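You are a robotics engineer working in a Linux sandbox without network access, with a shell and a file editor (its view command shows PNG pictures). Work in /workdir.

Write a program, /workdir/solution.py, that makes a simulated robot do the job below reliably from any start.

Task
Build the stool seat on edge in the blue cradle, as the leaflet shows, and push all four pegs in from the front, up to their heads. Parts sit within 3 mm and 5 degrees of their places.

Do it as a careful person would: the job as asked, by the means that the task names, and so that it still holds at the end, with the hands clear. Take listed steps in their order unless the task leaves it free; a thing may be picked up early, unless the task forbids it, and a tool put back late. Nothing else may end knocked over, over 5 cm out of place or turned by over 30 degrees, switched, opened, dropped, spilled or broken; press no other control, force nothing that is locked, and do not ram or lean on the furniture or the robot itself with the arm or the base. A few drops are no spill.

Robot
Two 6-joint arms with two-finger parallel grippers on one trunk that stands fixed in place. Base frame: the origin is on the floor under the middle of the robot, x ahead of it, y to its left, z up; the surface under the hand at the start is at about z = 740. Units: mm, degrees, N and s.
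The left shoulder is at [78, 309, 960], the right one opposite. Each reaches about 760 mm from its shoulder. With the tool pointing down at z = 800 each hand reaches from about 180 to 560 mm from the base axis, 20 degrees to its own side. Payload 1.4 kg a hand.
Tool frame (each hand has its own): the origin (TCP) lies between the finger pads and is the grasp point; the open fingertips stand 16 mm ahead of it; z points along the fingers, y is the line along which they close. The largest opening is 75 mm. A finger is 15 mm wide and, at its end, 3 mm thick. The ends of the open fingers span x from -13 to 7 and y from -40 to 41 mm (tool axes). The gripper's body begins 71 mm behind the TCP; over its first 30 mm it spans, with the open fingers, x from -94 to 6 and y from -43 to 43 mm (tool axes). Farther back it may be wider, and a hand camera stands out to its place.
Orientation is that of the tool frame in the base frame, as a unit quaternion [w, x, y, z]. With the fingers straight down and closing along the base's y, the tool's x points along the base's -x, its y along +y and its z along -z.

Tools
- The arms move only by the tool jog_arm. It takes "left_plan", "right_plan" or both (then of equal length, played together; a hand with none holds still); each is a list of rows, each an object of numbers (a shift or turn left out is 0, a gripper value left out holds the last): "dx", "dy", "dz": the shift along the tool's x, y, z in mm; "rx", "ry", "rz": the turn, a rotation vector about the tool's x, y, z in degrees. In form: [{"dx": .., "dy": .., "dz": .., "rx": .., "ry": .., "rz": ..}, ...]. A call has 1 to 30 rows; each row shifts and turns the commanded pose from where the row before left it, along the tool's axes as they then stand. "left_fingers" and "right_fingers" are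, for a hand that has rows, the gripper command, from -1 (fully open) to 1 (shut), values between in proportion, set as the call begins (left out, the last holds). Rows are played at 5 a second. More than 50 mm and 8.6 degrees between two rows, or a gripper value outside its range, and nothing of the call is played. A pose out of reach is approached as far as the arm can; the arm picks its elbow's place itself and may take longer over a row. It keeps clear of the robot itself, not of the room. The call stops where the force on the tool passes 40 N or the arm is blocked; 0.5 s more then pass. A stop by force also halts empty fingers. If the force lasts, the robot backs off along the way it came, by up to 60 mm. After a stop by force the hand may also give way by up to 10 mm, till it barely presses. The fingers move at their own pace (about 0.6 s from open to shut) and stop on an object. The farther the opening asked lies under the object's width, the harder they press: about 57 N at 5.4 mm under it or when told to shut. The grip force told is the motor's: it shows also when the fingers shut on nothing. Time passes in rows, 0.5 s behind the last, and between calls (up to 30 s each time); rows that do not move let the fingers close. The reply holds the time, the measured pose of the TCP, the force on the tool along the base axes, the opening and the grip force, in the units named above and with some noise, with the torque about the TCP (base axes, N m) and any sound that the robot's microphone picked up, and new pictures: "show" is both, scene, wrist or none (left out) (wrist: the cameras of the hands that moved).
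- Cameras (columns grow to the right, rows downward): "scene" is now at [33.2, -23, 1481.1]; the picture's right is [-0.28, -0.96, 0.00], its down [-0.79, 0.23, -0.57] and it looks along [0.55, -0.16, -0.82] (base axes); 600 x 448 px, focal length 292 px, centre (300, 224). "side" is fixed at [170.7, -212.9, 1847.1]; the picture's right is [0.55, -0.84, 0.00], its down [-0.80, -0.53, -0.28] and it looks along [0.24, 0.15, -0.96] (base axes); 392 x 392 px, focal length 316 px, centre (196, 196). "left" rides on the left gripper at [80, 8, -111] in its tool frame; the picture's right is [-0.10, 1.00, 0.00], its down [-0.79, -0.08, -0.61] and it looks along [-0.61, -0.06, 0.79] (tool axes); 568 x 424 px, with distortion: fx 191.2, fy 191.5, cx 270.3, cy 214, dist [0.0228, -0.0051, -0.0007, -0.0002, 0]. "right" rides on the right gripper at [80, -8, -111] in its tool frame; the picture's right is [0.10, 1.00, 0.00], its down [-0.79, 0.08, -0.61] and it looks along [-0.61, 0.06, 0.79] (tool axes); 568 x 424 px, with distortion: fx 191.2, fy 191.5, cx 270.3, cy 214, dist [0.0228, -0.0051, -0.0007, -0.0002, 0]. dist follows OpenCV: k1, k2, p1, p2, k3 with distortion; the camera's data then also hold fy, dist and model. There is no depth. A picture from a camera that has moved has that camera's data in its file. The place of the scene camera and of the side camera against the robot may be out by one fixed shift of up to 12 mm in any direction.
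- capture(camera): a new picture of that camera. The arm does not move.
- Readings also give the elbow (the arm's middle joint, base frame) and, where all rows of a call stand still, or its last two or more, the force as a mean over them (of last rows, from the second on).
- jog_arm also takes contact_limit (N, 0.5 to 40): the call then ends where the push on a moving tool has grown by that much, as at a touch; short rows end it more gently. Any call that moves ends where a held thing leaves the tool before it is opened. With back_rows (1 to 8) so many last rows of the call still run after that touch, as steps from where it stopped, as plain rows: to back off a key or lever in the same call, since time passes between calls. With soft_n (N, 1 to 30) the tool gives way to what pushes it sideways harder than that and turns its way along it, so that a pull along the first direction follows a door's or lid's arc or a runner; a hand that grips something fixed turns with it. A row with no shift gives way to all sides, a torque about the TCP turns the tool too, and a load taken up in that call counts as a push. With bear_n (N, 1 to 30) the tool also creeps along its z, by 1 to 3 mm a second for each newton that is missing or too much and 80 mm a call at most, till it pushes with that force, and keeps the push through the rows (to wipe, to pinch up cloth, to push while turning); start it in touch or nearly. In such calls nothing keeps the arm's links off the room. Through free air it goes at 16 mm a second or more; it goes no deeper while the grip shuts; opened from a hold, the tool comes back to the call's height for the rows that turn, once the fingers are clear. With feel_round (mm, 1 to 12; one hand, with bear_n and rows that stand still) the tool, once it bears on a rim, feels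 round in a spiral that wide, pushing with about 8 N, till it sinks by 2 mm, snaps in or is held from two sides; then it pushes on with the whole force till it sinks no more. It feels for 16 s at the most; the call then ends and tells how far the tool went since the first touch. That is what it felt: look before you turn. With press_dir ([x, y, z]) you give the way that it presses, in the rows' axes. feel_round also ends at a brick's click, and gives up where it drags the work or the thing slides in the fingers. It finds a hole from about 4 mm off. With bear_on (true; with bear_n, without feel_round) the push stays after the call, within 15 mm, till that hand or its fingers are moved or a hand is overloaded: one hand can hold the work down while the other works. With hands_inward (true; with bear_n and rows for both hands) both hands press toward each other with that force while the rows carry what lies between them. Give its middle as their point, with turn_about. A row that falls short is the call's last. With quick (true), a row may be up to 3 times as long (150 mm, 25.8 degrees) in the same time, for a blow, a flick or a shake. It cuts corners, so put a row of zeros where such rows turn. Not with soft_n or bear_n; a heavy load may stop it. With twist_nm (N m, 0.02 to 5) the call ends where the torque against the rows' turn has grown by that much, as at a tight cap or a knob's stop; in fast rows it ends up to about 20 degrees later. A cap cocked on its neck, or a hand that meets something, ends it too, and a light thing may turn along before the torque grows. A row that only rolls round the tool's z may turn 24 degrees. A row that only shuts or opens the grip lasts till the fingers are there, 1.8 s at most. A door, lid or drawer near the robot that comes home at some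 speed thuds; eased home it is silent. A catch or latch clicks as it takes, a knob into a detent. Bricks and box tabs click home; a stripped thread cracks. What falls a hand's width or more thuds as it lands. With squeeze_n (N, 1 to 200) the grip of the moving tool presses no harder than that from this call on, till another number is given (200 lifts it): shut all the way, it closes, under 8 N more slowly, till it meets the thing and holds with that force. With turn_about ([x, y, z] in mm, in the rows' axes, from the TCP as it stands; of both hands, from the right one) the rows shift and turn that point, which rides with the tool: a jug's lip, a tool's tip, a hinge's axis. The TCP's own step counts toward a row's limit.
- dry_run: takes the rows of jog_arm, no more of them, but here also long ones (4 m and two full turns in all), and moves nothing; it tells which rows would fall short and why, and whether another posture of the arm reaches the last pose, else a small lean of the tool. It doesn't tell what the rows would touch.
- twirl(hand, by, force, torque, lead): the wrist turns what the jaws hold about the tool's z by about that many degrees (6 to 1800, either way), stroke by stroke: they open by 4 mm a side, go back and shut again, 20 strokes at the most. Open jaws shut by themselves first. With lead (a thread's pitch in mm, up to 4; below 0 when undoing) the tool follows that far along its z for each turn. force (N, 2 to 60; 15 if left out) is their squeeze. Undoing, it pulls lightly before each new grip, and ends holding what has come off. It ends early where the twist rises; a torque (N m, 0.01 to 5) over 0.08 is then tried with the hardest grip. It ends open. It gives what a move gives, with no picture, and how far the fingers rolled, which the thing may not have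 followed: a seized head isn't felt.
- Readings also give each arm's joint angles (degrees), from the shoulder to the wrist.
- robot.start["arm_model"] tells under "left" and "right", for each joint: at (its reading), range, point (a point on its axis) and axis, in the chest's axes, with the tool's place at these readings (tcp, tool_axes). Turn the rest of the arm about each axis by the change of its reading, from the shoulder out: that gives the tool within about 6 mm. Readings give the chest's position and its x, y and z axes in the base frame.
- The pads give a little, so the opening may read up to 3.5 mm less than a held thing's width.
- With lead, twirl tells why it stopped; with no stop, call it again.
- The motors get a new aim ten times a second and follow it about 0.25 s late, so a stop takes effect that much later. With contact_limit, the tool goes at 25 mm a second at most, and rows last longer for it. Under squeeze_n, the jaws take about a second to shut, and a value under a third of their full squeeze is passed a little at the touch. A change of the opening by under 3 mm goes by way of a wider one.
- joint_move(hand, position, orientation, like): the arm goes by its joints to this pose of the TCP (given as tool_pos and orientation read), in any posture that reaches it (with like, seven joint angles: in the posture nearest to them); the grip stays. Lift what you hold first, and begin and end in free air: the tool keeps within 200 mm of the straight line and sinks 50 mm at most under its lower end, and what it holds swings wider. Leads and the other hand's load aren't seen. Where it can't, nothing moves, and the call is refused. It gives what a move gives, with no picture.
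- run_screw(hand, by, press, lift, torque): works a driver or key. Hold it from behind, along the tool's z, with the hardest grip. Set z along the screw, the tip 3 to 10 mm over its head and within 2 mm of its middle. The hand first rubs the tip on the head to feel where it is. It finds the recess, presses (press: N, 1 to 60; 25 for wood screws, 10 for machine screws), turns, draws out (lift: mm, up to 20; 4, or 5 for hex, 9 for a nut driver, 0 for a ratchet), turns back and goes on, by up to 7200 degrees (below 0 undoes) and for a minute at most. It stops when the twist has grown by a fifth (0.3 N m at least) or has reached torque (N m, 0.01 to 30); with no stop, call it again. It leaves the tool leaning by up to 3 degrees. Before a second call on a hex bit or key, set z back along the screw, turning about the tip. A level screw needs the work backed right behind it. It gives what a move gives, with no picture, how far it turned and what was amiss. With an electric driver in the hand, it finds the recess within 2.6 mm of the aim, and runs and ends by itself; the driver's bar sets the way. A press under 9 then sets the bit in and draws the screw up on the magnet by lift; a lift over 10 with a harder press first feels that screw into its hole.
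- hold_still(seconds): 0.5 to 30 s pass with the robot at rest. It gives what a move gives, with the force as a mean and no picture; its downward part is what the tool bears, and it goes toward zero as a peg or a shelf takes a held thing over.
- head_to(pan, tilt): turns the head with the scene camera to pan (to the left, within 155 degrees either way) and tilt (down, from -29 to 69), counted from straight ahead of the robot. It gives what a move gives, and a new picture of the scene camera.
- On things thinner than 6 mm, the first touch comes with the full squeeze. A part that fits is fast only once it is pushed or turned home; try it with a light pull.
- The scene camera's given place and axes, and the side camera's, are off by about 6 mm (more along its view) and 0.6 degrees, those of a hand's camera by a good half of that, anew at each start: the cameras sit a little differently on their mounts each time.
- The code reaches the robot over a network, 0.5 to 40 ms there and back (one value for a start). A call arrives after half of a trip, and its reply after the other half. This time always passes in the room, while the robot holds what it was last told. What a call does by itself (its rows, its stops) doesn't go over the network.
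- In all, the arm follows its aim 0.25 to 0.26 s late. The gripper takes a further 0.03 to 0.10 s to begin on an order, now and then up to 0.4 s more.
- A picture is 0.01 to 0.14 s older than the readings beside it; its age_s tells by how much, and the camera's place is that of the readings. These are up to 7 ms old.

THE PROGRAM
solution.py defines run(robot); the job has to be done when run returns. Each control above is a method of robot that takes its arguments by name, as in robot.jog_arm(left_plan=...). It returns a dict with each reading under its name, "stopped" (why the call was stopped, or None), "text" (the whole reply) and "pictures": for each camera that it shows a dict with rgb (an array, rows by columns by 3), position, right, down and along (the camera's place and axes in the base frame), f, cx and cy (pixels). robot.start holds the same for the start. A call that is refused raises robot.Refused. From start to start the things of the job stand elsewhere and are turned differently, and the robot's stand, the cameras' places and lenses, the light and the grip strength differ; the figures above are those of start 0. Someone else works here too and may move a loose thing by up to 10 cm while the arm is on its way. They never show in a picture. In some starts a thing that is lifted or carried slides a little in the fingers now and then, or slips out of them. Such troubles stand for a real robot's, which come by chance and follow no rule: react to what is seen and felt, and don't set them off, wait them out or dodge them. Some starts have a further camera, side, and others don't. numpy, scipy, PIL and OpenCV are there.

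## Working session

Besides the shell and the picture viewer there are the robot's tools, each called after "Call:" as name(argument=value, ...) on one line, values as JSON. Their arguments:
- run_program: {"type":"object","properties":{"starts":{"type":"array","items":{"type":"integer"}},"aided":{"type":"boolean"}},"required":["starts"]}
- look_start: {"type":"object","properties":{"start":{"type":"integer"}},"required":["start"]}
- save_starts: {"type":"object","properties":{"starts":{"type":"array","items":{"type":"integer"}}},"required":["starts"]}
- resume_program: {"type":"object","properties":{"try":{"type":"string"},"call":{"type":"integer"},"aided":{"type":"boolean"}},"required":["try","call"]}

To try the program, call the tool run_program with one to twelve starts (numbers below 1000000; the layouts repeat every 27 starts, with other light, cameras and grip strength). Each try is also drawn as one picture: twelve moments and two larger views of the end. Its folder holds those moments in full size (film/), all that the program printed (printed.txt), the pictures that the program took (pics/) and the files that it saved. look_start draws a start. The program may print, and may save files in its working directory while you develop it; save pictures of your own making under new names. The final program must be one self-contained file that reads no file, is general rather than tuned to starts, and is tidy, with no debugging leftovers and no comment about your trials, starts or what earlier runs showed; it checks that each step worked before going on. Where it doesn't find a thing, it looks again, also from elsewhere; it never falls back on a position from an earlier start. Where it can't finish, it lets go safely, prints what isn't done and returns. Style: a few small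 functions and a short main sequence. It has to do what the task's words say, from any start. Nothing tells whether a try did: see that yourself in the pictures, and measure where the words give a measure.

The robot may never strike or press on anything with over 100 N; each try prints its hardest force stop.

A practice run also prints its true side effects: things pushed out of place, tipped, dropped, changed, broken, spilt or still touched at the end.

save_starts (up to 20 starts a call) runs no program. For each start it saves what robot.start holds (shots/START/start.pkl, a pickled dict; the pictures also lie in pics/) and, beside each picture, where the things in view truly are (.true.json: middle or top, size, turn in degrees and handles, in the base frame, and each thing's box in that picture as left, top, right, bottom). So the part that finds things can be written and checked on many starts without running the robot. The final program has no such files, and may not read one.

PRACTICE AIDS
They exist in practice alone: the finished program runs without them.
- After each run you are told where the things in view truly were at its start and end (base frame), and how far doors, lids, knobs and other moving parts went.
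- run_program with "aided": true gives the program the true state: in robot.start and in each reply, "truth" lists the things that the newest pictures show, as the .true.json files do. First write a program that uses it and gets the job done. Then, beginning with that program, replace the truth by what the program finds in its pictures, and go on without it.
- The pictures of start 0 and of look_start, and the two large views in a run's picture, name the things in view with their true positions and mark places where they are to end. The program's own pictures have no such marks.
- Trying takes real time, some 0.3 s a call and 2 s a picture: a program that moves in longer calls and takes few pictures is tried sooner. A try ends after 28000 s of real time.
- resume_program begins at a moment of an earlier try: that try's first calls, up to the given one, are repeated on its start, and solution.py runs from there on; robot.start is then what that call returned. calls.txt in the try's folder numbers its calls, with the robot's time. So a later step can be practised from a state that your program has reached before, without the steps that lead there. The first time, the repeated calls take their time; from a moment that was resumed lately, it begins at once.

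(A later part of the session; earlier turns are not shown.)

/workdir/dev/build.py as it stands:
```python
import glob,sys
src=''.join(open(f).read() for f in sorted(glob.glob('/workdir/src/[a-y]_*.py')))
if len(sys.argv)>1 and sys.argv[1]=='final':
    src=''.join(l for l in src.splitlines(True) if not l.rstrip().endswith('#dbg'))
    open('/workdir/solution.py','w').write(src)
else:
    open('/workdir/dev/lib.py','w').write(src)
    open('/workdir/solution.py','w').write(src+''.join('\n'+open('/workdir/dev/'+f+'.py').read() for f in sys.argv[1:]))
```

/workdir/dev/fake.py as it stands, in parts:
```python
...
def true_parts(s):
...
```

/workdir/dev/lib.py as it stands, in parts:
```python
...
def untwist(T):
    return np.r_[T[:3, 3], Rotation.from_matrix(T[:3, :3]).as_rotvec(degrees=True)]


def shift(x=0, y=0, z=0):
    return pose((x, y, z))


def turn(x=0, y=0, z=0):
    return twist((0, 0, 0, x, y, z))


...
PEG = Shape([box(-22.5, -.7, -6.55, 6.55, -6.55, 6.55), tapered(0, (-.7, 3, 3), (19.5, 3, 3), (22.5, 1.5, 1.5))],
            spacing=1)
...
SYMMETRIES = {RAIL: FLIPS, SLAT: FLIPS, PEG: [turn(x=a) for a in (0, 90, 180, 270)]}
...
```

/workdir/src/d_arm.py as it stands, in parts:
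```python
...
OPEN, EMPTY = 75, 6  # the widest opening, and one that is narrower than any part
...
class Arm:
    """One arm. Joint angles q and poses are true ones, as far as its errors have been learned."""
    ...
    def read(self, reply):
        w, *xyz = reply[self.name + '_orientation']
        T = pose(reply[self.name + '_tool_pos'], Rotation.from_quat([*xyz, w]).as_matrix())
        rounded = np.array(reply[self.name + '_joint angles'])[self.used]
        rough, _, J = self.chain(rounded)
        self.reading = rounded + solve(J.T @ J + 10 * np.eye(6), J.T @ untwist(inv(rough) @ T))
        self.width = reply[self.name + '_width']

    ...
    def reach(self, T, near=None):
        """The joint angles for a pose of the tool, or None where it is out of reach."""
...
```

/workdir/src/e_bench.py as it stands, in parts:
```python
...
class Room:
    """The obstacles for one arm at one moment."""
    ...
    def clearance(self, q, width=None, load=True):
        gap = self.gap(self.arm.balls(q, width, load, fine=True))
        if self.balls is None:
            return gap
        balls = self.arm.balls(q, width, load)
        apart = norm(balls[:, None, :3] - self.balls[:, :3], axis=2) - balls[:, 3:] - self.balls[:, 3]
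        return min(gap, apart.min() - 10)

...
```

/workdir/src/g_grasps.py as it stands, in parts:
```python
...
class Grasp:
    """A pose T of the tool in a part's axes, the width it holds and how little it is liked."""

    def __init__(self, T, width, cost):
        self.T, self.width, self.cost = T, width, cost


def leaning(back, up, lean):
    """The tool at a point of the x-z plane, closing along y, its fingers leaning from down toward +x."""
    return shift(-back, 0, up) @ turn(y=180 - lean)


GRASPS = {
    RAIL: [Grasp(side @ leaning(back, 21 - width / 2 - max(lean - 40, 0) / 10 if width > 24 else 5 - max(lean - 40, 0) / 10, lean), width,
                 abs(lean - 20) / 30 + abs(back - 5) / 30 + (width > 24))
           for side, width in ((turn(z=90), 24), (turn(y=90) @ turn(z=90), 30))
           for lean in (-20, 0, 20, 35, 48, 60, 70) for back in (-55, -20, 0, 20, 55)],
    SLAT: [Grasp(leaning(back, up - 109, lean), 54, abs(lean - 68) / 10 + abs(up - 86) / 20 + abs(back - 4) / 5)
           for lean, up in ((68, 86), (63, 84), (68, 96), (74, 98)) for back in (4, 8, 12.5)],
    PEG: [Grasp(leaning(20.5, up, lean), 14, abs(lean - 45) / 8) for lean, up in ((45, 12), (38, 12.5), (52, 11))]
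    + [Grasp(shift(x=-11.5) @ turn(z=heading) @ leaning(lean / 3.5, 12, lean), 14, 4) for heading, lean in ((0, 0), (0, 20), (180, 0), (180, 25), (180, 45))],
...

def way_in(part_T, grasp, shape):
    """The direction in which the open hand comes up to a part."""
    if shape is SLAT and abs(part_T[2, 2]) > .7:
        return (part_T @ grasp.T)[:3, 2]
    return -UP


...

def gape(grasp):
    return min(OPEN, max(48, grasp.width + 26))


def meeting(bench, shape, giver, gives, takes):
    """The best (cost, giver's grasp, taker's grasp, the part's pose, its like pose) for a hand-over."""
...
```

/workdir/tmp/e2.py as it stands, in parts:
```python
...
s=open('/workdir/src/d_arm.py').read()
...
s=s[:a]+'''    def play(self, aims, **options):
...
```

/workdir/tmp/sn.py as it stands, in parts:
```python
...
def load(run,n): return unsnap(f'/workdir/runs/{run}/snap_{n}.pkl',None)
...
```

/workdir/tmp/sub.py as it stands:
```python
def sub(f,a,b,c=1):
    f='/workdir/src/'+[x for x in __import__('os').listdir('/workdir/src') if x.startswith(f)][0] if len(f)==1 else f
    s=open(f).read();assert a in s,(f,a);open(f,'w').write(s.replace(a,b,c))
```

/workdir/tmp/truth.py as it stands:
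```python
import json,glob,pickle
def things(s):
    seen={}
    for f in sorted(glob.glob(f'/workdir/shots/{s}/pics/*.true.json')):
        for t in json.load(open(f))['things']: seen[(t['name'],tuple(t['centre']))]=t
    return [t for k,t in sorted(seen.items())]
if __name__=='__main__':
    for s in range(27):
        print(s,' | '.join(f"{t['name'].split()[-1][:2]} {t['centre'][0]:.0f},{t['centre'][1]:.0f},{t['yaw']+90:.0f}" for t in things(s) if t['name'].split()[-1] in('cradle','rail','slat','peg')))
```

```bash
cd /workdir; cat runs/032_start61/printed.txt | cut -c1-400; grep -n "^##\|^pick \|^!!" runs/032_start61/fits.txt | tail -22 | cut -c1-150; ls runs/032_start61/*.pkl; cat tmp/sn.py
```

```text
survey 3 p0.43 p0.46 p0.49 p0.57 r0.39 r0.63 s0.51 s0.54 s0.65
br -0.2; ls 0.7; ms -0.5; right slat: the part did not go in
rs 2.3; survey 3 p0.37 p0.38 p0.51 p0.63 r0.60
tr 0.0; left peg of the top rail: the part is not where it was
survey 5 p0.33 p0.45 p0.46 p0.49
lptr 13.0; lptr 0.2; rptr 7.2; rptr 0.0; left peg of the bottom rail: the part did not go in
lpbr 8.7; lpbr 0.2; survey 5 p0.44
right peg of the bottom rail: no such part is within reach
survey 5 p0.34
right peg of the bottom rail: no such part is within reach
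survey 6 p0.39
right peg of the bottom rail: no such part is within reach
Not done: right peg of the bottom rail.
876:## top rail None
896:pick 3.8 right [ 568.31 -345.95  763.39] [  -0.    -20.      5.   -116.4   116.4    20.53]
1028:## left peg of the top rail None
1030:pick 1.2 left [542.14 187.63 755.6 ] [-20.5   0.   12.    0.  135.    0. ]
1047:!! t):
1066:## left peg of the top rail None
1095:pick 1.2 right [ 539.28 -214.83  754.65] [-20.5   0.   12.    0.  135.    0. ]
1295:## left peg of the top rail 12.966266923491748
1345:## right peg of the top rail None
1347:pick 1.6 right [442.16 186.12 755.32] [-20.5   0.   12.    0.  135.    0. ]
1502:## right peg of the top rail 7.1910751542824585
1541:## left peg of the bottom rail None
1543:pick 1.7 right [ 439.77 -215.29  754.43] [-20.5   0.   12.    0.  135.    0. ]
1780:!! Traceback (most recent call last):
1791:## left peg of the bottom rail None
1919:## left peg of the bottom rail 8.699650822080493
1958:## right peg of the bottom rail None
1989:!! Traceback (most recent call last):
2002:## right peg of the bottom rail None
2030:!! Traceback (most recent call last):
2043:## right peg of the bottom rail None
2077:!! Traceback (most recent call last):
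runs/032_start61/joints.pkl
runs/032_start61/snap_137.pkl
runs/032_start61/snap_213.pkl
runs/032_start61/snap_22.pkl
runs/032_start61/snap_248.pkl
runs/032_start61/snap_304.pkl
runs/032_start61/snap_311.pkl
runs/032_start61/snap_379.pkl
runs/032_start61/snap_397.pkl
runs/032_start61/snap_440.pkl
runs/032_start61/snap_454.pkl
runs/032_start61/snap_50.pkl
runs/032_start61/snap_518.pkl
runs/032_start61/snap_550.pkl
runs/032_start61/snap_564.pkl
runs/032_start61/snap_579.pkl
runs/032_start61/snap_592.pkl
runs/032_start61/snap_84.pkl
import sys,glob;sys.path[:0]=['/workdir/dev','/workdir/tmp']
from lib import *
exec(open('/workdir/dev/dbg.py').read())
def load(run,n): return unsnap(f'/workdir/runs/{run}/snap_{n}.pkl',None)
def show(b):
    print(' cradle',untwist(b.cradle.T).round(1),[f"{'rsp'[[RAIL,SLAT,PEG].index(p.shape)]}{p.score:.2f}{p.T[:3,3].round().astype(int)}{'U' if p.T[2,2]>.9 else ''}" for p in b.loose],'sock',[p.T[:2,3].round().astype(int).tolist() for p in b.sockets])
if __name__=='__main__':
    for n in sorted(int(f.split('_')[-1][:-4]) for f in glob.glob(f'/workdir/runs/{sys.argv[1]}/snap*')):
        if len(sys.argv)<3 or n>=int(sys.argv[2]): print(n,end='');show(load(sys.argv[1],n))
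```

View /workdir/runs/032_start61/film.png

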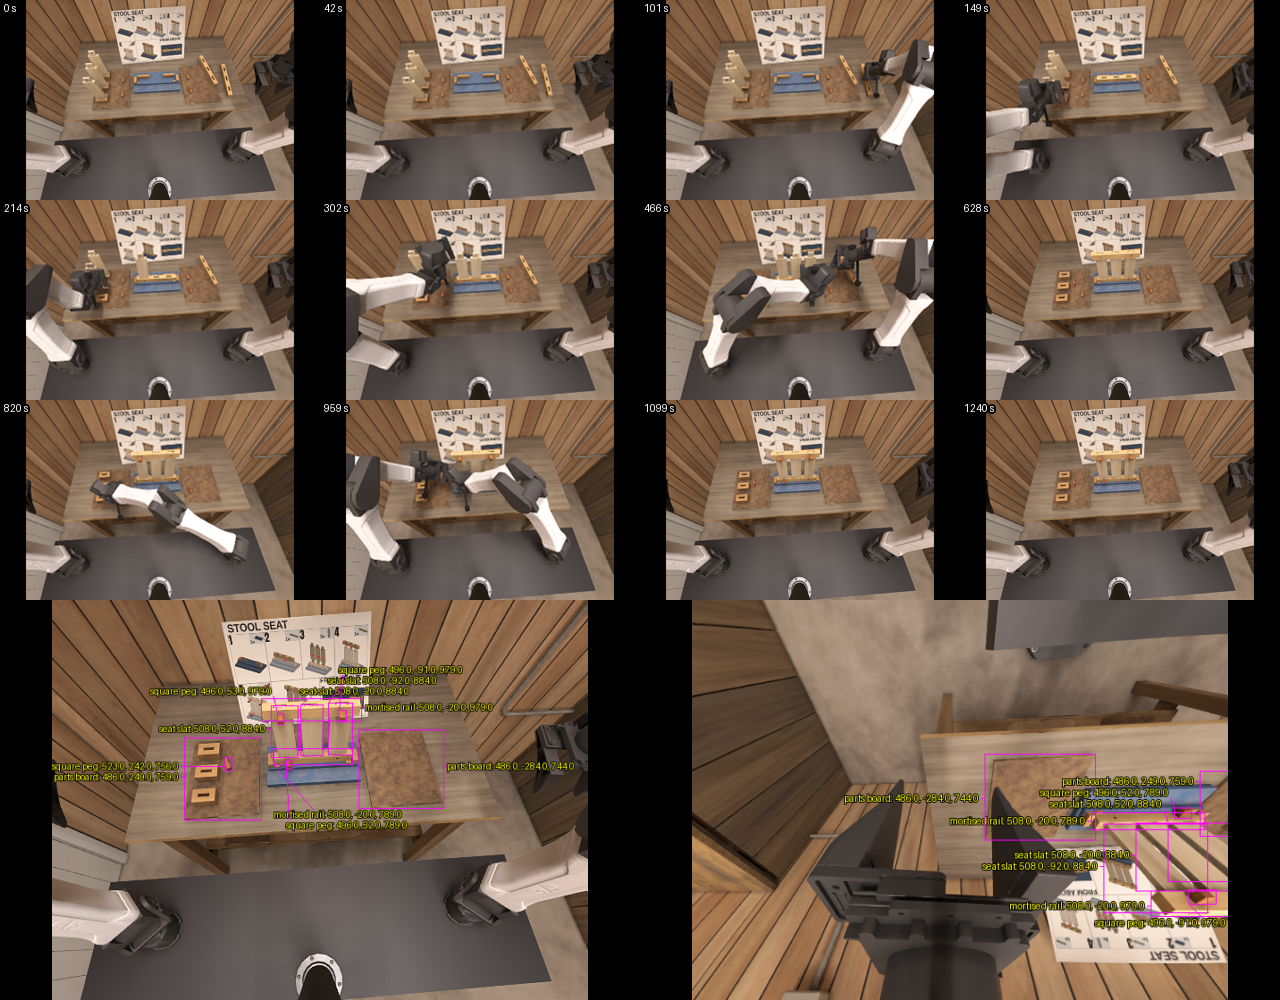

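```bash
cd /workdir; export OMP_NUM_THREADS=1; python3 dev/build.py dbg; python3 tmp/sn.py 032_start61 300; cat > tmp/t1.py <<'E'
from sn import *
b=load('032_start61',564);p=b.loose[0];print(untwist(p.T),[untwist(s.T) for s in b.sockets])
for a in b.arms:
    room=Room(b,a,alone=True)
    for g in GRASPS[PEG]:
        out=[]
        for T in p.T@SYMMETRIES[PEG]:
            G=T@g.T
            if G[2,2]<-.15:
                q=a.reach(G);out.append(None if q is None else [round(room.clearance(q,w,False),1) for w in (48,40,34,28)])
        print(a.name,untwist(g.T).round(),out)
E
cd tmp; python3 t1.py
```

```text
304 cradle [511.4 -17.5 740.    0.    0.   -0.2] ['p0.63[ 439 -215  755]U', 'p0.51[ 539 -215  754]U', 'p0.38[442 187 755]U', 'p0.37[542 188 756]U'] sock [[412, 297], [491, 298], [572, 297]]
311 cradle [511.4 -17.5 740.    0.    0.   -0.2] ['p0.63[ 439 -215  755]U', 'p0.51[ 539 -215  754]U', 'p0.38[442 187 755]U', 'p0.37[543 187 755]U'] sock [[412, 297], [491, 298], [572, 297]]
379 cradle [511.4 -17.5 740.    0.    0.   -0.2] ['p0.49[ 440 -215  754]U', 'p0.46[442 186 755]U', 'p0.33[528 244 754]U'] sock [[412, 297], [491, 298], [572, 297]]
397 cradle [511.4 -17.5 740.    0.    0.   -0.2] ['p0.49[ 440 -215  754]U', 'p0.46[442 186 755]U', 'p0.33[528 244 754]U'] sock [[412, 297], [491, 298], [572, 297]]
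440 cradle [511.4 -17.5 740.    0.    0.   -0.2] ['p0.49[ 440 -215  754]U', 'p0.33[528 244 754]U'] sock [[412, 297], [491, 298], [572, 297]]
454 cradle [511.4 -17.5 740.    0.    0.   -0.2] ['p0.49[ 440 -215  754]U', 'p0.33[528 244 754]U'] sock [[412, 297], [491, 298], [572, 297]]
518 cradle [511.4 -17.5 740.    0.    0.   -0.2] ['p0.33[528 244 754]U'] sock [[412, 297], [491, 298], [572, 297]]
550 cradle [511.4 -17.5 740.    0.    0.   -0.2] ['p0.33[528 244 754]U'] sock [[412, 297], [491, 298], [572, 297]]
564 cradle [511.4 -17.5 740.    0.    0.   -0.2] ['p0.33[528 244 754]U'] sock [[412, 297], [491, 298], [572, 297]]
579 cradle [511.4 -17.5 740.    0.    0.   -0.2] ['p0.44[528 244 755]U'] sock [[412, 297], [491, 298], [572, 297]]
592 cradle [511.4 -17.5 740.    0.    0.   -0.2] ['p0.34[527 246 755]U'] sock [[412, 297], [491, 298], [572, 297]]
[528.48 243.54 754.24  -0.08   0.07  18.79] [array([411.72, 296.59, 863.44,   0.14,   1.18,   0.7 ]), array([491.34, 297.5 , 861.78,   0.13,   1.37,   1.88]), array([571.64, 297.06, 859.54,   0.02,   1.11,  -0.18])]
left [-20.   0.  12.   0. 135.   0.] [[np.float64(-2.6), np.float64(1.0), np.float64(1.0), np.float64(1.0)]]
left [-20.   0.  12.   0. 142.   0.] [[np.float64(-2.5), np.float64(0.8), np.float64(0.8), np.float64(0.8)]]
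left [-20.   0.  11.   0. 128.   0.] [[np.float64(-2.2), np.float64(0.0), np.float64(0.9), np.float64(0.9)]]
left [-12.   0.  12.   0. 180.   0.] [[np.float64(-4.2), np.float64(-0.5), np.float64(1.2), np.float64(1.2)]]
left [-17.   0.  12.   0. 160.   0.] [[np.float64(-3.4), np.float64(-0.6), np.float64(-0.2), np.float64(-0.2)]]
left [ -12.    0.   12. -180.    0.    0.] [None]
left [  -4.   -0.   12. -176.    0.   39.] [None]
left [   1.   -0.   12. -166.    0.   69.] [None]
right [-20.   0.  12.   0. 135.   0.] [None]
right [-20.   0.  12.   0. 142.   0.] [None]
right [-20.   0.  11.   0. 128.   0.] [None]
right [-12.   0.  12.   0. 180.   0.] [None]
right [-17.   0.  12.   0. 160.   0.] [None]
right [ -12.    0.   12. -180.    0.    0.] [None]
right [  -4.   -0.   12. -176.    0.   39.] [None]
right [   1.   -0.   12. -166.    0.   69.] [None]
```

```bash
cd /workdir; cat > tmp/e2.py <<'E'
from sub import sub
import re
sub('g','''    """A pose T of the tool in a part's axes, the width it holds and how little it is liked."""

    def __init__(self, T, width, cost):
        self.T, self.width, self.cost = T, width, cost
''','''    """A pose T of the tool in a part's axes, the width it holds, how little it is liked and its opening before."""

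    def __init__(self, T, width, cost, gape=None):
        self.T, self.width, self.cost, self.gape = T, width, cost, gape or min(OPEN, width + 26)
''')
sub('g','''def gape(grasp):
    return min(OPEN, max(48, grasp.width + 26))


''','')
s=open('/workdir/src/g_grasps.py').read()
a=s.index('    PEG: [Grasp(');b=s.index('}\n\n\ndef way_in')
sub('g',s[a:b],'''    PEG: [Grasp(T, 14, cost + (48 - gape) / 10, gape) for gape in (48, 35, 25) for T, cost in
          [(leaning(20.5, up, lean), abs(lean - 45) / 8) for lean, up in ((45, 12), (38, 12.5), (52, 11))]
          + [(shift(x=-11.5) @ turn(z=heading) @ leaning(lean / 3.5, 12, lean), 4)
             for heading, lean in ((0, 0), (0, 20), (180, 0), (180, 25), (180, 45))]],
''')
for f in ('g_grasps','h_steps'):
    p=f'/workdir/src/{f}.py';s=open(p).read();s=re.sub(r'\bgape\((\w+)\)',r'\1.gape',s);open(p,'w').write(s)
E
PYTHONPATH=tmp python3 tmp/e2.py; grep -n "gape" src/*; export OMP_NUM_THREADS=1; python3 dev/build.py dbg; cat dev/fake.py | head -40; cat dev/x2.py
```

```text
src/g_grasps.py:12:    def __init__(self, T, width, cost, gape=None):
src/g_grasps.py:13:        self.T, self.width, self.cost, self.gape = T, width, cost, gape or min(OPEN, width + 26)
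src/g_grasps.py:28:    PEG: [Grasp(T, 14, cost + (48 - gape) / 10, gape) for gape in (48, 35, 25) for T, cost in
src/g_grasps.py:75:        cost = strain(room, T @ grasp.T, (-12 * way, 45 * UP), grasp.gape)
src/g_grasps.py:76:        return np.inf if cost < np.inf and stand_off(room, T @ grasp.T, way, 90, grasp.gape) is None else cost
src/g_grasps.py:102:             if hands_apart(giver, give.T, give.gape, taker, S @ take.T, take.gape)]
src/g_grasps.py:107:            total = cost + strain(rooms[1], T @ S @ take.T, [-60 * (T @ S @ take.T)[:3, 2]], take.gape)
src/g_grasps.py:109:                options.append((total + strain(rooms[0], T @ give.T, [-50 * (T @ give.T)[:3, 2]], give.gape), give, take, T, S))
src/h_steps.py:113:    arm.fingers(grasp.gape)
src/h_steps.py:237:        hands_apart(taker, grasp.T, grasp.gape, giver, S @ last.T, last.gape) for last in fitting[giver] for S in SYMMETRIES[shape])}
import sys,pickle,time; sys.path[:0]=['/workdir/dev','/workdir/tmp']
from lib import *
from truth import things
np.set_printoptions(suppress=True,precision=1,linewidth=200)
CR={8:(507,-20),9:(557,-70),10:(557,-70),11:(507,30),15:(507,80),16:(507,-70),17:(507,-20),18:(507,-20),19:(507,-70),21:(507,80),22:(507,30),26:(507,80)}
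def true_parts(s):
    out=[];cr=None
    for t in things(s):
        k=t['name'].split()[-1];T=shift(*t['centre'])@turn(z=t['yaw']+90)
        if k=='cradle': cr=shift(0,0,-30)@T
        if k=='rail': out.append(Part(RAIL,T@turn(y=90*(t['tilt']>45))))
        if k=='slat': out.append(Part(SLAT,T))
        if k=='peg': out.append(Part(PEG,T))
    return Part(CRADLE,cr if cr is not None else shift(*CR[s],740)),out
def fake(s):
    class R: start=pickle.load(open(f'/workdir/shots/{s}/start.pkl','rb'))
    b=Bench(R);b.cradle,b.loose=true_parts(s);b.sockets=[Part(SOCKET,p.T) for p in b.loose if p.shape is SLAT]
    return b
import re
def run(robot):
    b=Bench(Spy(robot));out=[]
    for a in b.arms: park(b,a)
    a=b.arms[0]
    for n in range(260):
        if n<80: q0=np.array([47,49,90,-35,132,11])+RNG.normal(size=6)*(6,6,8,12,8,10)*(n>0)
        elif n<120: q0=np.array([46,37,103,-26,133,23])+RNG.normal(size=6)*(6,6,8,12,8,10)*(n>80)
        else: q0=RNG.uniform((-40,-20,40,-80,30,-100),(80,80,170,85,150,100))
        path=np.linspace(a.aim,q0,31)[1:]
        P=[a.chain(q)[0] for q in [a.aim,*path]]
        rows=[dict(zip(('dx','dy','dz','rx','ry','rz'),untwist(inv(x)@y).tolist())) for x,y in zip(P,P[1:])]
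        try: t=robot.dry_run(**{a.name+'_plan':rows})['text']
        except robot.Refused as e: t='every refused'
        out.append((path,t))
        if 'every' not in t:
            k=int(re.search(r'row (\d+)',t).group(1))-1
            log(n,path[k].round(),P[k+1][:3,3].round(),t[:150])
    pickle.dump(out,open('dry.pkl','wb'))
```

Call:
look_start(start=3)

```text
t: 0.0
left_tool_pos: [308.3, 304.0, 993.5]
left_orientation: [0.007, 0.003, 1.0, 0.004]
left_ft_force: [-0.1, 0.5, -0.5]
left_torque: [0.01, -0.01, -0.01]
left_width: 74.8
left_gripper_force: 0.1
left_joint angles: [-0.5, 3.7, 0.0, 97.6, 77.9, 90.5, -0.8]
left_elbow: [97.3, 299.2, 1221.7]
right_tool_pos: [275.3, -424.9, 997.4]
right_orientation: [0.004, 0.005, 1.0, -0.004]
right_ft_force: [0.2, -0.1, -0.7]
right_torque: [-0.04, 0.0, -0.01]
right_width: 74.9
right_gripper_force: 0.0
right_joint angles: [-25.7, 2.9, 0.0, 97.6, 78.8, 90.2, -25.1]
right_elbow: [91.0, -313.8, 1226.2]
chest position: [-0.0, -0.0, 960.1]
chest axes: [[1.0, 0.0, 0.0], [0.0, 1.0, 0.0], [0.0, 0.0, 1.0]]
head pan, tilt: [-37.1, 50.9]
pictures: runs/041_start3/pics/000_scene.png, runs/041_start3/pics/000_right.png, runs/041_start3/pics/000_left.png, runs/041_start3/pics/000_side.png
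```

View /workdir/runs/041_start3/pics/000_side.png

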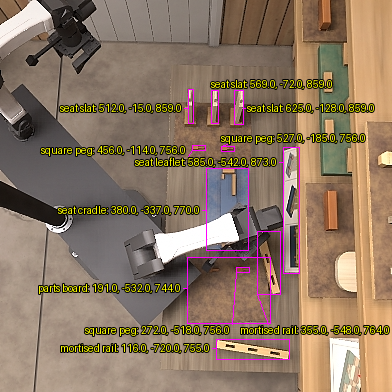

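```bash
cd /workdir/tmp; export OMP_NUM_THREADS=1 OPENBLAS_NUM_THREADS=1; time python3 plan.py; python3 - <<'E'
import sys;sys.path[:0]=['/workdir/dev','/workdir/tmp']
from fake import *
for s in range(27):
    c,p=true_parts(s);print(s,untwist(c.T)[[0,1,5]].round(),end='; ')
E
```

```text
0 15s LR:r0+0 LR:l2+0 LR:l0+0 LR:l0+1 LR:r0>5+0 LR:r0+1 R:r0+0 LR:l0+0 R:r1+0 rrrrrrrrr
1 15s LR:r0+0 LR:l3+0 LR:l1+0 LR:l0+0 LR:r0>4+0 LR:l0+0 LR:r0+0 LR:l0+0 LR:r0+0 llrrllrlr
2 20s LR:r0+0 LR:l4+0 LR:l1+0 LR:l0+1 LR:r0>3+0 LR:r0+0 R:r0+0 LR:l0+0 R:r0+0 rrrrrrrrr
3 12s R:r0+0 LR:l0+0 LR:l0+1 LR:l0+2 R:r1+2 R:r0+0 R:r0+0 LR:r0LAY :NOPICK rrrrrrrr
4 14s LR:r0+0 LR:l3+0 LR:l1+0 LR:l0+0 LR:r0>3+1 L:l0+0 LR:l0+0 LR:l1+0 LR:r0+0 lllllllll
5 16s LR:r0+0 LR:r1+0 LR:l0+0 LR:l0+1 LR:r0>3+0 LR:r0+0 R:r0+0 LR:l0+0 R:r0+0 rrrrrrrrr
6 13s LR:r0+0 LR:l4+0 LR:l1+0 LR:l0+0 LR:r0>3+0 LR:l0+0 LR:r0+0 LR:l0+0 LR:r1+0 llrrrlrlr
7 14s LR:r0+0 LR:l5+0 LR:l1+0 LR:l0+0 LR:r0>2+0 LR:l0+0 LR:r0+0 LR:l0+0 LR:r1+0 llrrllrlr
8 13s LR:r0+0 LR:l2+0 LR:l0+0 LR:l0+0 LR:r0>2+0 LR:l0+0 LR:r0+0 LR:l0+0 LR:r0+0 rlrrrlrlr
9 15s LR:r0+0 LR:l2+0 LR:l0+0 LR:l0+0 LR:r0>6+2 LR:l0+0 R:r0+0 LR:l0+0 R:r0+0 rlrrrlrlr
10 12s LR:r0+0 LR:l3+0 LR:l0+0 LR:l0+1 LR:r0>6+2 LR:r0+0 R:r0+0 LR:l0+0 R:r0+0 rlrrrlrlr
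11 15s LR:r0+0 LR:l3+0 LR:l1+0 LR:l0+0 LR:r0>3+1 L:l0+0 LR:r0+0 LR:r0+0 LR:l1+0 rllrllrlr
12 14s LR:r0+0 LR:l2+0 LR:l0+0 LR:l0+0 LR:r0>2+0 LR:l0+0 LR:r0+0 LR:l0+0 LR:r1+0 llrrllrlr
13 13s LR:r0+0 LR:l4+0 LR:l1+0 LR:l0+0 LR:r0>2+0 LR:l0+0 LR:r0+0 LR:l0+0 LR:r0+0 rlrrrlrlr
14 13s LR:r0+0 LR:l4+0 LR:l1+0 LR:l0+0 LR:r0>2+0 LR:l0+0 R:r0+0 LR:l1+0 LR:r1+0 rlrrrlrlr
15 16s LR:r0+0 LR:l3+0 LR:l0+0 LR:l0+0 LR:r1>5+1 L:l0+0 LR:l0+0 LR:l1+0 LR:r0+1 lllllllll
16 16s LR:r0+0 LR:l5+0 LR:l2+0 LR:l0+0 LR:r0>3+0 LR:r0+0 R:r0+0 LR:l0+0 LR:r0+0 rlrrrlrlr
17 12s LR:r0+0 LR:r3+0 LR:l1+0 LR:l0+0 LR:r0>4+0 LR:l0+1 LR:r0+0 LR:l0+0 LR:r0+0 llrrllrlr
18 16s LR:r0+0 LR:l3+0 LR:l1+0 LR:l0+0 LR:r0>2+0 LR:l0+0 LR:r0+0 LR:r0+0 LR:l1+0 rlrrrlrlr
19 14s LR:r0+0 LR:r1+0 LR:l2+0 LR:l0+0 LR:r0>4+0 LR:l0+0 R:r0+0 LR:l0+0 LR:r1+0 rlrrrlrlr
20 13s LR:r0+0 LR:l3+0 LR:l1+0 LR:l0+0 LR:r1>4+0 LR:l0+0 LR:r0+0 LR:r0+1 LR:l1+0 rlrrrlrlr
21 15s LR:r0+0 LR:l5+0 LR:l1+0 LR:l0+0 LR:r0>3+1 L:l0+0 LR:r0+0 LR:l0+0 LR:l1+0 lllllllll
22 14s LR:r0+0 LR:l1+0 LR:l0+0 LR:l0+0 LR:r0>3+1 L:l0+0 LR:l0+0 LR:r0+0 LR:r0+0 lllrllrlr
23 14s LR:r0+0 LR:l3+0 LR:l0+0 LR:l0+0 LR:r0>2+0 LR:l0+0 LR:r0+0 LR:r0+0 LR:l0+0 llrrrlrlr
24 15s LR:r0+0 LR:l5+0 LR:l1+0 LR:l0+0 LR:r0>4+0 LR:l0+0 LR:r0+0 LR:l0+0 LR:r1+0 llrrllrlr
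25 14s LR:r0+0 LR:l4+0 LR:l1+0 LR:l0+0 LR:r0>2+0 LR:l0+0 LR:r0+0 LR:l0+0 LR:r1+0 rlrrllrlr
26 15s LR:r0+0 LR:l4+0 LR:l1+0 LR:l0+0 LR:r0>3+1 L:l0+0 LR:r0+0 LR:l0+0 LR:l2+0 lllllllll
0 [ 507. -120.    0.]; 1 [507. -20.   0.]; 2 [ 507. -120.    0.]; 3 [ 380. -337.  -45.]; 4 [507.  80.   0.]; 5 [ 507. -120.    0.]; 6 [507. -20.   0.]; 7 [507. -20.   0.]; 8 [507. -20.   0.]; 9 [557. -70.   0.]; 10 [557. -70.   0.]; 11 [507.  30.   0.]; 12 [507. -20.   0.]; 13 [507. -20.   0.]; 14 [507. -70.   0.]; 15 [507.  80.   0.]; 16 [507. -70.   0.]; 17 [507. -20.   0.]; 18 [507. -20.   0.]; 19 [507. -70.   0.]; 20 [507. -20.   0.]; 21 [507.  80.   0.]; 22 [507.  30.   0.]; 23 [507. -20.   0.]; 24 [507. -20.   0.]; 25 [507. -20.   0.]; 26 [507.  80.   0.]; 
real	3m16.477s
user	6m24.793s
sys	0m0.410s
```

```bash
cd /workdir; python3 dev/build.py dbg
```

```text
(no output)
```

Call:
run_program(starts=[64,65,66,67,68,69,70,71], aided=true)

```text
start 64: the program ran to its end; ended at 1726 s after 544 calls; force stops 0; side effects: none; picture: runs/042_start64/film.png
truly, at the start (base frame, mm): seat slat middle [437.0, 259.0, 859.0], turned -85.0 degrees; seat slat middle [517.0, 267.0, 859.0], turned -85.0 degrees; seat slat middle [596.0, 274.0, 859.0], turned -85.0 degrees; mortised rail middle [529.0, -359.0, 764.0], turned 7.0 degrees; square peg middle [478.0, 153.0, 756.0], turned -85.0 degrees; square peg middle [471.0, -296.0, 756.0], turned -83.0 degrees; mortised rail middle [524.0, -484.0, 762.0], turned 36.0 degrees; square peg middle [577.0, 162.0, 756.0], turned -85.0 degrees; square peg middle [570.0, -284.0, 756.0], turned -83.0 degrees; parts board middle [528.0, -354.0, 744.0], turned -83.0 degrees; parts board middle [521.0, 222.0, 759.0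], turned -85.0 degrees
truly, at the end (base frame, mm): seat slat middle [558.0, 2.0, 884.0], turned -90.0 degrees; seat slat middle [558.0, -70.0, 884.0], turned -90.0 degrees; seat slat middle [558.0, -142.0, 884.0], turned -90.0 degrees; mortised rail middle [558.0, -70.0, 789.0], turned 90.0 degrees; square peg middle [546.0, 2.0, 979.0], turned -90.0 degrees; square peg middle [546.0, 2.0, 789.0], turned -90.0 degrees; mortised rail middle [558.0, -70.0, 979.0], turned 90.0 degrees; square peg middle [546.0, -142.0, 789.0], turned -90.0 degrees; square peg middle [547.0, -142.0, 979.0], turned -90.0 degrees; parts board middle [528.0, -354.0, 744.0], turned -83.0 degrees
survey 7 p0.31 p0.41 p0.44 r0.45 r0.66 s0.33 s0.37 s0.56
br 0.3; left slat: the part is not where it was
survey 7 p0.45 p0.53 r0.54 s0.40 s0.51 s0.52
ls 1.8; middle slat: the part is not where it was
survey 7 p0.38 p0.46 p0.52 r0.43 s0.49
middle slat: the part is not where it was
survey 7 p0.35 p0.38 p0.55 r0.56 s0.49 s0.53
ms 1.9; rs 1.9; tr 0.0; lptr 5.8; lptr 0.1; rptr 4.3; rptr 0.6; lpbr 7.8; lpbr 0.6; right peg of the bottom rail: no such part is within reach
survey 7
right peg of the bottom rail: no such part is within reach
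survey 5 p0.34
rpbr 5.0; right peg of the bottom rail: the part does not go home
Not done: right peg of the bottom rail.

start 65: the program ran to its end; ended at 1107 s after 416 calls; force stops 0; side effects: none; picture: runs/042_start65/film.png
truly, at the start (base frame, mm): seat slat middle [415.0, 395.0, 859.0], turned -95.0 degrees; seat slat middle [495.0, 387.0, 859.0], turned -95.0 degrees; seat slat middle [574.0, 380.0, 859.0], turned -95.0 degrees; mortised rail middle [445.0, -253.0, 764.0], turned -7.0 degrees; square peg middle [435.0, 282.0, 756.0], turned -95.0 degrees; square peg middle [464.0, -194.0, 756.0], turned -92.0 degrees; mortised rail middle [499.0, -354.0, 764.0], turned -169.0 degrees; square peg middle [535.0, 273.0, 756.0], turned -95.0 degrees; square peg middle [564.0, -197.0, 756.0], turned -92.0 degrees; parts board middle [512.0, -261.0, 744.0], turned -92.0 degrees; parts board middle [490.0, 342.0, 759.0], turned -95.0 degrees
truly, at the end (base frame, mm): seat slat middle [508.0, 102.0, 884.0], turned -90.0 degrees; seat slat middle [508.0, 30.0, 884.0], turned -90.0 degrees; seat slat middle [508.0, -42.0, 884.0], turned -90.0 degrees; mortised rail middle [508.0, 30.0, 789.0], turned 90.0 degrees; square peg middle [496.0, 102.0, 979.0], turned -90.0 degrees; square peg middle [496.0, -42.0, 789.0], turned -90.0 degrees; mortised rail middle [508.0, 30.0, 979.0], turned -90.0 degrees; square peg middle [496.0, 103.0, 789.0], turned -90.0 degrees; square peg middle [496.0, -42.0, 979.0], turned -90.0 degrees; parts board middle [490.0, 342.0, 759.0], turned -95.0 degrees; parts board middle [512.0, -261.0, 744.0], turned -92.0 degrees
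survey 7 p0.48 p0.57 p0.58 r0.52 r0.68 s0.62 s0.63 s0.67
br 0.4; ls -0.8; ms 1.6; rs -0.2; tr -0.9; lptr 3.6; lptr 1.2; rptr 5.2; rptr -0.0; left peg of the bottom rail: the part is not where it was
survey 3 p0.39 p0.45
lpbr 3.9; lpbr 0.8; rpbr 7.5; rpbr 0.1; The seat is built and all four pegs are home.

start 66: the program ran to its end; ended at 1254 s after 533 calls; force stops 0; side effects: none; picture: runs/042_start66/film.png
truly, at the start (base frame, mm): seat slat middle [460.0, 340.0, 859.0], turned -98.0 degrees; seat slat middle [539.0, 330.0, 859.0], turned -98.0 degrees; seat slat middle [618.0, 319.0, 859.0], turned -98.0 degrees; mortised rail middle [521.0, -333.0, 764.0], turned -13.0 degrees; square peg middle [475.0, 227.0, 756.0], turned -98.0 degrees; square peg middle [429.0, -219.0, 756.0], turned -92.0 degrees; mortised rail middle [554.0, -498.0, 755.0], turned 9.0 degrees; square peg middle [574.0, 214.0, 756.0], turned -98.0 degrees; square peg middle [529.0, -223.0, 756.0], turned -92.0 degrees; parts board middle [476.0, -286.0, 744.0], turned -92.0 degrees; parts board middle [533.0, 285.0, 759.0], turned -98.0 degrees
truly, at the end (base frame, mm): seat slat middle [508.0, 53.0, 884.0], turned -90.0 degrees; seat slat middle [508.0, -19.0, 884.0], turned -90.0 degrees; seat slat middle [508.0, -91.0, 884.0], turned -90.0 degrees; mortised rail middle [508.0, -20.0, 789.0], turned 90.0 degrees; square peg middle [496.0, -91.0, 789.0], turned -92.0 degrees; square peg middle [496.0, -91.0, 979.0], turned -90.0 degrees; mortised rail middle [508.0, -19.0, 979.0], turned 90.0 degrees; square peg middle [496.0, 52.0, 789.0], turned -89.0 degrees; square peg middle [495.0, 53.0, 979.0], turned -91.0 degrees; parts board middle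 [532.0, 285.0, 759.0], turned -97.0 degrees; parts board middle [476.0, -286.0, 744.0], turned -92.0 degrees
survey 3 p0.35 p0.39 p0.44 p0.56 r0.41 r0.63 s0.43 s0.57 s0.60
br 0.0; ls -0.0; ms 0.2; rs 0.8; tr -0.0; lptr 7.9; left peg of the top rail: the right arm stopped: out of reach
left peg of the top rail: the part does not go home
lptr 1.3; survey 5 p0.43 p0.58 p0.58
rptr 6.1; rptr -0.3; left peg of the bottom rail: the part did not go in
lpbr 4.6; lpbr 1.0; survey 5 p0.56
rpbr 7.7; rpbr 1.0; The seat is built and all four pegs are home.

start 67: the program ran to its end; ended at 1061 s after 435 calls; force stops 1, the hardest at 40 N; side effects: none; picture: runs/042_start67/film.png
truly, at the start (base frame, mm): seat slat middle [415.0, 301.0, 859.0], turned -79.0 degrees; seat slat middle [494.0, 316.0, 859.0], turned -79.0 degrees; seat slat middle [573.0, 331.0, 859.0], turned -79.0 degrees; mortised rail middle [456.0, -292.0, 764.0], turned -171.0 degrees; square peg middle [466.0, 198.0, 756.0], turned -79.0 degrees; square peg middle [454.0, -231.0, 756.0], turned -86.0 degrees; mortised rail middle [450.0, -407.0, 763.0], turned 156.0 degrees; square peg middle [564.0, 217.0, 756.0], turned -79.0 degrees; square peg middle [553.0, -224.0, 756.0], turned -86.0 degrees; seat cradle middle [507.0, -20.0, 770.0], turned -90.0 degrees; parts board middle [507.0, -292.0, 744.0], turned -86.0 degrees; parts board middle [502.0, 271.0, 759.0], turned -79.0 degrees
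truly, at the end (base frame, mm): seat slat middle [508.0, 52.0, 884.0], turned -90.0 degrees; seat slat middle [508.0, -20.0, 884.0], turned -90.0 degrees; seat slat middle [508.0, -92.0, 884.0], turned -90.0 degrees; mortised rail middle [508.0, -19.0, 979.0], turned -90.0 degrees; square peg middle [496.0, 52.0, 789.0], turned -89.0 degrees; square peg middle [496.0, -92.0, 789.0], turned -90.0 degrees; mortised rail middle [508.0, -20.0, 789.0], turned -90.0 degrees; square peg middle [497.0, 52.0, 979.0], turned -90.0 degrees; square peg middle [497.0, -92.0, 979.0], turned -90.0 degrees; parts board middle [507.0, -292.0, 744.0], turned -86.0 degrees; parts board middle [502.0, 271.0, 759.0], turned -79.0 degrees
survey 3 p0.35 p0.37 p0.45 p0.50 r0.66 r0.71 s0.53 s0.55 s0.67
br 1.8; ls 1.9; ms -0.3; rs 2.1; top rail: the right arm stopped: stopped in row 14 (right hand): the held thing left the tool; the commanded pose is now the measured one
survey 5 p0.33 p0.39 p0.52 p0.56 r0.60
tr -0.2; left peg of the top rail: the right arm stopped: stopped in row 1 (right hand): the force on the tool passed its limit at 40 N (the readings are from after the stop); the commanded pose is now the measured one
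survey 5 p0.39 p0.41 p0.45 p0.66
lptr 6.1; lptr 0.1; rptr 3.6; rptr 0.1; lpbr 4.8; lpbr 0.2; rpbr 4.6; rpbr 1.8; The seat is built and all four pegs are home.

start 68: the program ran to its end; ended at 1143 s after 494 calls; force stops 0; side effects: none; picture: runs/042_start68/film.png
truly, at the start (base frame, mm): seat slat middle [420.0, 298.0, 859.0], turned -99.0 degrees; seat slat middle [499.0, 285.0, 859.0], turned -99.0 degrees; seat slat middle [578.0, 273.0, 859.0], turned -99.0 degrees; mortised rail middle [424.0, -463.0, 764.0], turned -13.0 degrees; square peg middle [433.0, 184.0, 756.0], turned -99.0 degrees; square peg middle [448.0, -322.0, 756.0], turned -103.0 degrees; mortised rail middle [424.0, -277.0, 764.0], turned -16.0 degrees; square peg middle [532.0, 169.0, 756.0], turned -99.0 degrees; square peg middle [545.0, -345.0, 756.0], turned -103.0 degrees; seat cradle middle [507.0, -70.0, 770.0], turned -90.0 degrees; parts board middle [492.0, 241.0, 759.0], turned -99.0 degrees; parts board middle [481.0, -396.0, 744.0], turned -103.0 degrees
truly, at the end (base frame, mm): seat slat middle [508.0, 2.0, 884.0], turned -90.0 degrees; seat slat middle [508.0, -70.0, 884.0], turned -90.0 degrees; seat slat middle [508.0, -142.0, 884.0], turned -90.0 degrees; mortised rail middle [508.0, -70.0, 789.0], turned 90.0 degrees; square peg middle [496.0, -142.0, 789.0], turned -90.0 degrees; square peg middle [496.0, -142.0, 979.0], turned -90.0 degrees; mortised rail middle [508.0, -70.0, 979.0], turned 90.0 degrees; square peg middle [496.0, 2.0, 789.0], turned -90.0 degrees; square peg middle [495.0, 2.0, 979.0], turned -90.0 degrees; parts board middle [481.0, -396.0, 744.0], turned -103.0 degrees; parts board middle [491.0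, 241.0, 759.0], turned -99.0 degrees
survey 3 p0.42 p0.45 p0.48 p0.59 r0.74 r0.75 s0.47 s0.61 s0.67
br 1.5; ls 1.4; middle slat: the left arm stopped: out of reach
ms 0.1; survey 3 p0.48 p0.51 p0.58 p0.61 r0.73 s0.63
rs 2.0; tr 0.4; left peg of the top rail: the part did not go in
lptr 7.0; lptr -0.4; survey 5 p0.42 p0.53 p0.62
rptr 5.5; rptr 0.1; lpbr 4.8; lpbr 0.7; rpbr 4.3; rpbr 0.4; The seat is built and all four pegs are home.

start 69: the program ran to its end; ended at 1107 s after 456 calls; force stops 0; side effects: none; picture: runs/042_start69/film.png
truly, at the start (base frame, mm): seat slat middle [424.0, 406.0, 859.0], turned -90.0 degrees; seat slat middle [504.0, 405.0, 859.0], turned -90.0 degrees; seat slat middle [584.0, 405.0, 859.0], turned -90.0 degrees; mortised rail middle [497.0, -232.0, 764.0], turned -19.0 degrees; square peg middle [454.0, 296.0, 756.0], turned -90.0 degrees; square peg middle [472.0, -150.0, 756.0], turned -109.0 degrees; mortised rail middle [563.0, -388.0, 752.0], turned 2.0 degrees; square peg middle [554.0, 295.0, 756.0], turned -90.0 degrees; square peg middle [567.0, -182.0, 756.0], turned -109.0 degrees; parts board middle [498.0, -227.0, 744.0], turned -109.0 degrees; parts board middle [504.0, 360.0, 759.0], turned -90.0 degrees
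truly, at the end (base frame, mm): seat slat middle [508.0, 152.0, 884.0], turned -90.0 degrees; seat slat middle [508.0, 80.0, 884.0], turned -90.0 degrees; seat slat middle [508.0, 8.0, 884.0], turned -90.0 degrees; mortised rail middle [508.0, 80.0, 789.0], turned 90.0 degrees; square peg middle [496.0, 8.0, 789.0], turned -90.0 degrees; square peg middle [496.0, 152.0, 789.0], turned -90.0 degrees; mortised rail middle [508.0, 81.0, 979.0], turned -90.0 degrees; square peg middle [496.0, 152.0, 979.0], turned -90.0 degrees; square peg middle [496.0, 9.0, 979.0], turned -90.0 degrees; parts board middle [503.0, 360.0, 759.0], turned -90.0 degrees; parts board middle [499.0, -226.0, 744.0], turned -108.0 degrees
survey 3 p0.44 p0.45 p0.55 p0.64 r0.60 r0.71 s0.44 s0.51 s0.59
br -0.2; ls 1.1; ms -0.1; rs -0.7; top rail: the left arm stopped: out of reach
top rail: the left arm stopped: out of reach
tr 0.1; survey 5 p0.49 p0.50 p0.50 p0.63
lptr 3.6; lptr 0.2; rptr 7.7; rptr 0.2; lpbr 4.7; lpbr 0.1; rpbr 6.3; rpbr -0.0; The seat is built and all four pegs are home.

start 70: the program ran to its end; ended at 1141 s after 439 calls; force stops 0; side effects: none; picture: runs/042_start70/film.png
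truly, at the start (base frame, mm): seat slat middle [391.0, 277.0, 859.0], turned -86.0 degrees; seat slat middle [471.0, 283.0, 859.0], turned -86.0 degrees; seat slat middle [551.0, 289.0, 859.0], turned -86.0 degrees; mortised rail middle [594.0, -362.0, 764.0], turned -14.0 degrees; square peg middle [429.0, 170.0, 756.0], turned -86.0 degrees; square peg middle [460.0, -294.0, 756.0], turned -90.0 degrees; mortised rail middle [430.0, -450.0, 764.0], turned -178.0 degrees; square peg middle [529.0, 177.0, 756.0], turned -86.0 degrees; square peg middle [560.0, -294.0, 756.0], turned -90.0 degrees; parts board middle [509.0, -359.0, 744.0], turned -90.0 degrees; parts board middle [474.0, 238.0, 759.0], turned -86.0 degrees
truly, at the end (base frame, mm): seat slat middle [509.0, 1.0, 884.0], turned -90.0 degrees; seat slat middle [509.0, -71.0, 884.0], turned -90.0 degrees; seat slat middle [509.0, -142.0, 884.0], turned -90.0 degrees; mortised rail middle [509.0, -71.0, 789.0], turned 90.0 degrees; square peg middle [497.0, 2.0, 979.0], turned -90.0 degrees; square peg middle [497.0, -143.0, 789.0], turned -90.0 degrees; mortised rail middle [509.0, -70.0, 979.0], turned -90.0 degrees; square peg middle [498.0, 1.0, 789.0], turned -90.0 degrees; square peg middle [497.0, -142.0, 979.0], turned -90.0 degrees; parts board middle [509.0, -359.0, 744.0], turned -90.0 degrees; parts board middle [473.0, 238.0, 759.0], turned -86.0 degrees
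survey 5 p0.41 p0.52 p0.57 p0.74 r0.50 r0.63 s0.58 s0.59 s0.66
br -1.3; ls 1.6; ms -0.6; rs 1.7; top rail: the left arm stopped: out of reach
tr -0.2; survey 3 p0.44 p0.51 p0.56 p0.61
lptr 4.3; lptr -0.3; rptr 7.1; rptr -0.4; lpbr 4.6; left peg of the bottom rail: the part does not go home
lpbr 0.8; survey 5 p0.52
rpbr 4.8; rpbr 0.7; The seat is built and all four pegs are home.

start 71: the program ran to its end; ended at 719 s after 260 calls; force stops 0; side effects: none; picture: runs/042_start71/film.png
truly, at the start (base frame, mm): seat slat middle [415.0, 297.0, 859.0], turned -75.0 degrees; seat slat middle [492.0, 318.0, 859.0], turned -75.0 degrees; seat slat middle [570.0, 339.0, 859.0], turned -75.0 degrees; mortised rail middle [452.0, -278.0, 764.0], turned -173.0 degrees; square peg middle [473.0, 199.0, 756.0], turned -75.0 degrees; square peg middle [457.0, -226.0, 756.0], turned -91.0 degrees; mortised rail middle [545.0, -405.0, 763.0], turned -31.0 degrees; square peg middle [569.0, 225.0, 756.0], turned -75.0 degrees; square peg middle [557.0, -228.0, 756.0], turned -91.0 degrees; parts board middle [505.0, -292.0, 744.0], turned -91.0 degrees; parts board middle [504.0, 275.0, 759.0], turned -75.0 degrees
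truly, at the end (base frame, mm): seat slat middle [507.0, 53.0, 884.0], turned -90.0 degrees; seat slat middle [507.0, -19.0, 884.0], turned -90.0 degrees; seat slat middle [507.0, -91.0, 884.0], turned -89.0 degrees; mortised rail middle [507.0, -20.0, 789.0], turned -90.0 degrees; square peg middle [473.0, 199.0, 756.0], turned -75.0 degrees; square peg middle [457.0, -226.0, 756.0], turned -91.0 degrees; mortised rail middle [555.0, -329.0, 764.0], turned 30.0 degrees; square peg middle [569.0, 225.0, 756.0], turned -75.0 degrees; square peg middle [557.0, -228.0, 756.0], turned -91.0 degrees; parts board middle [503.0, 274.0, 759.0], turned -75.0 degrees; parts board middle [505.0, -292.0, 744.0], turned -91.0 degrees
survey 5 p0.40 p0.45 p0.45 p0.56 r0.59 r0.62 s0.41 s0.55 s0.74
br -0.5; ls 1.7; ms -0.6; rs 0.2; top rail: the right hand does not reach far enough
top rail: the part is not where it was
top rail: the part is not where it was
top rail: the part is not where it was
top rail: the part is not where it was
top rail: the part is not where it was
Not done: top rail, left peg of the top rail, right peg of the top rail, left peg of the bottom rail, right peg of the bottom rail.
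```

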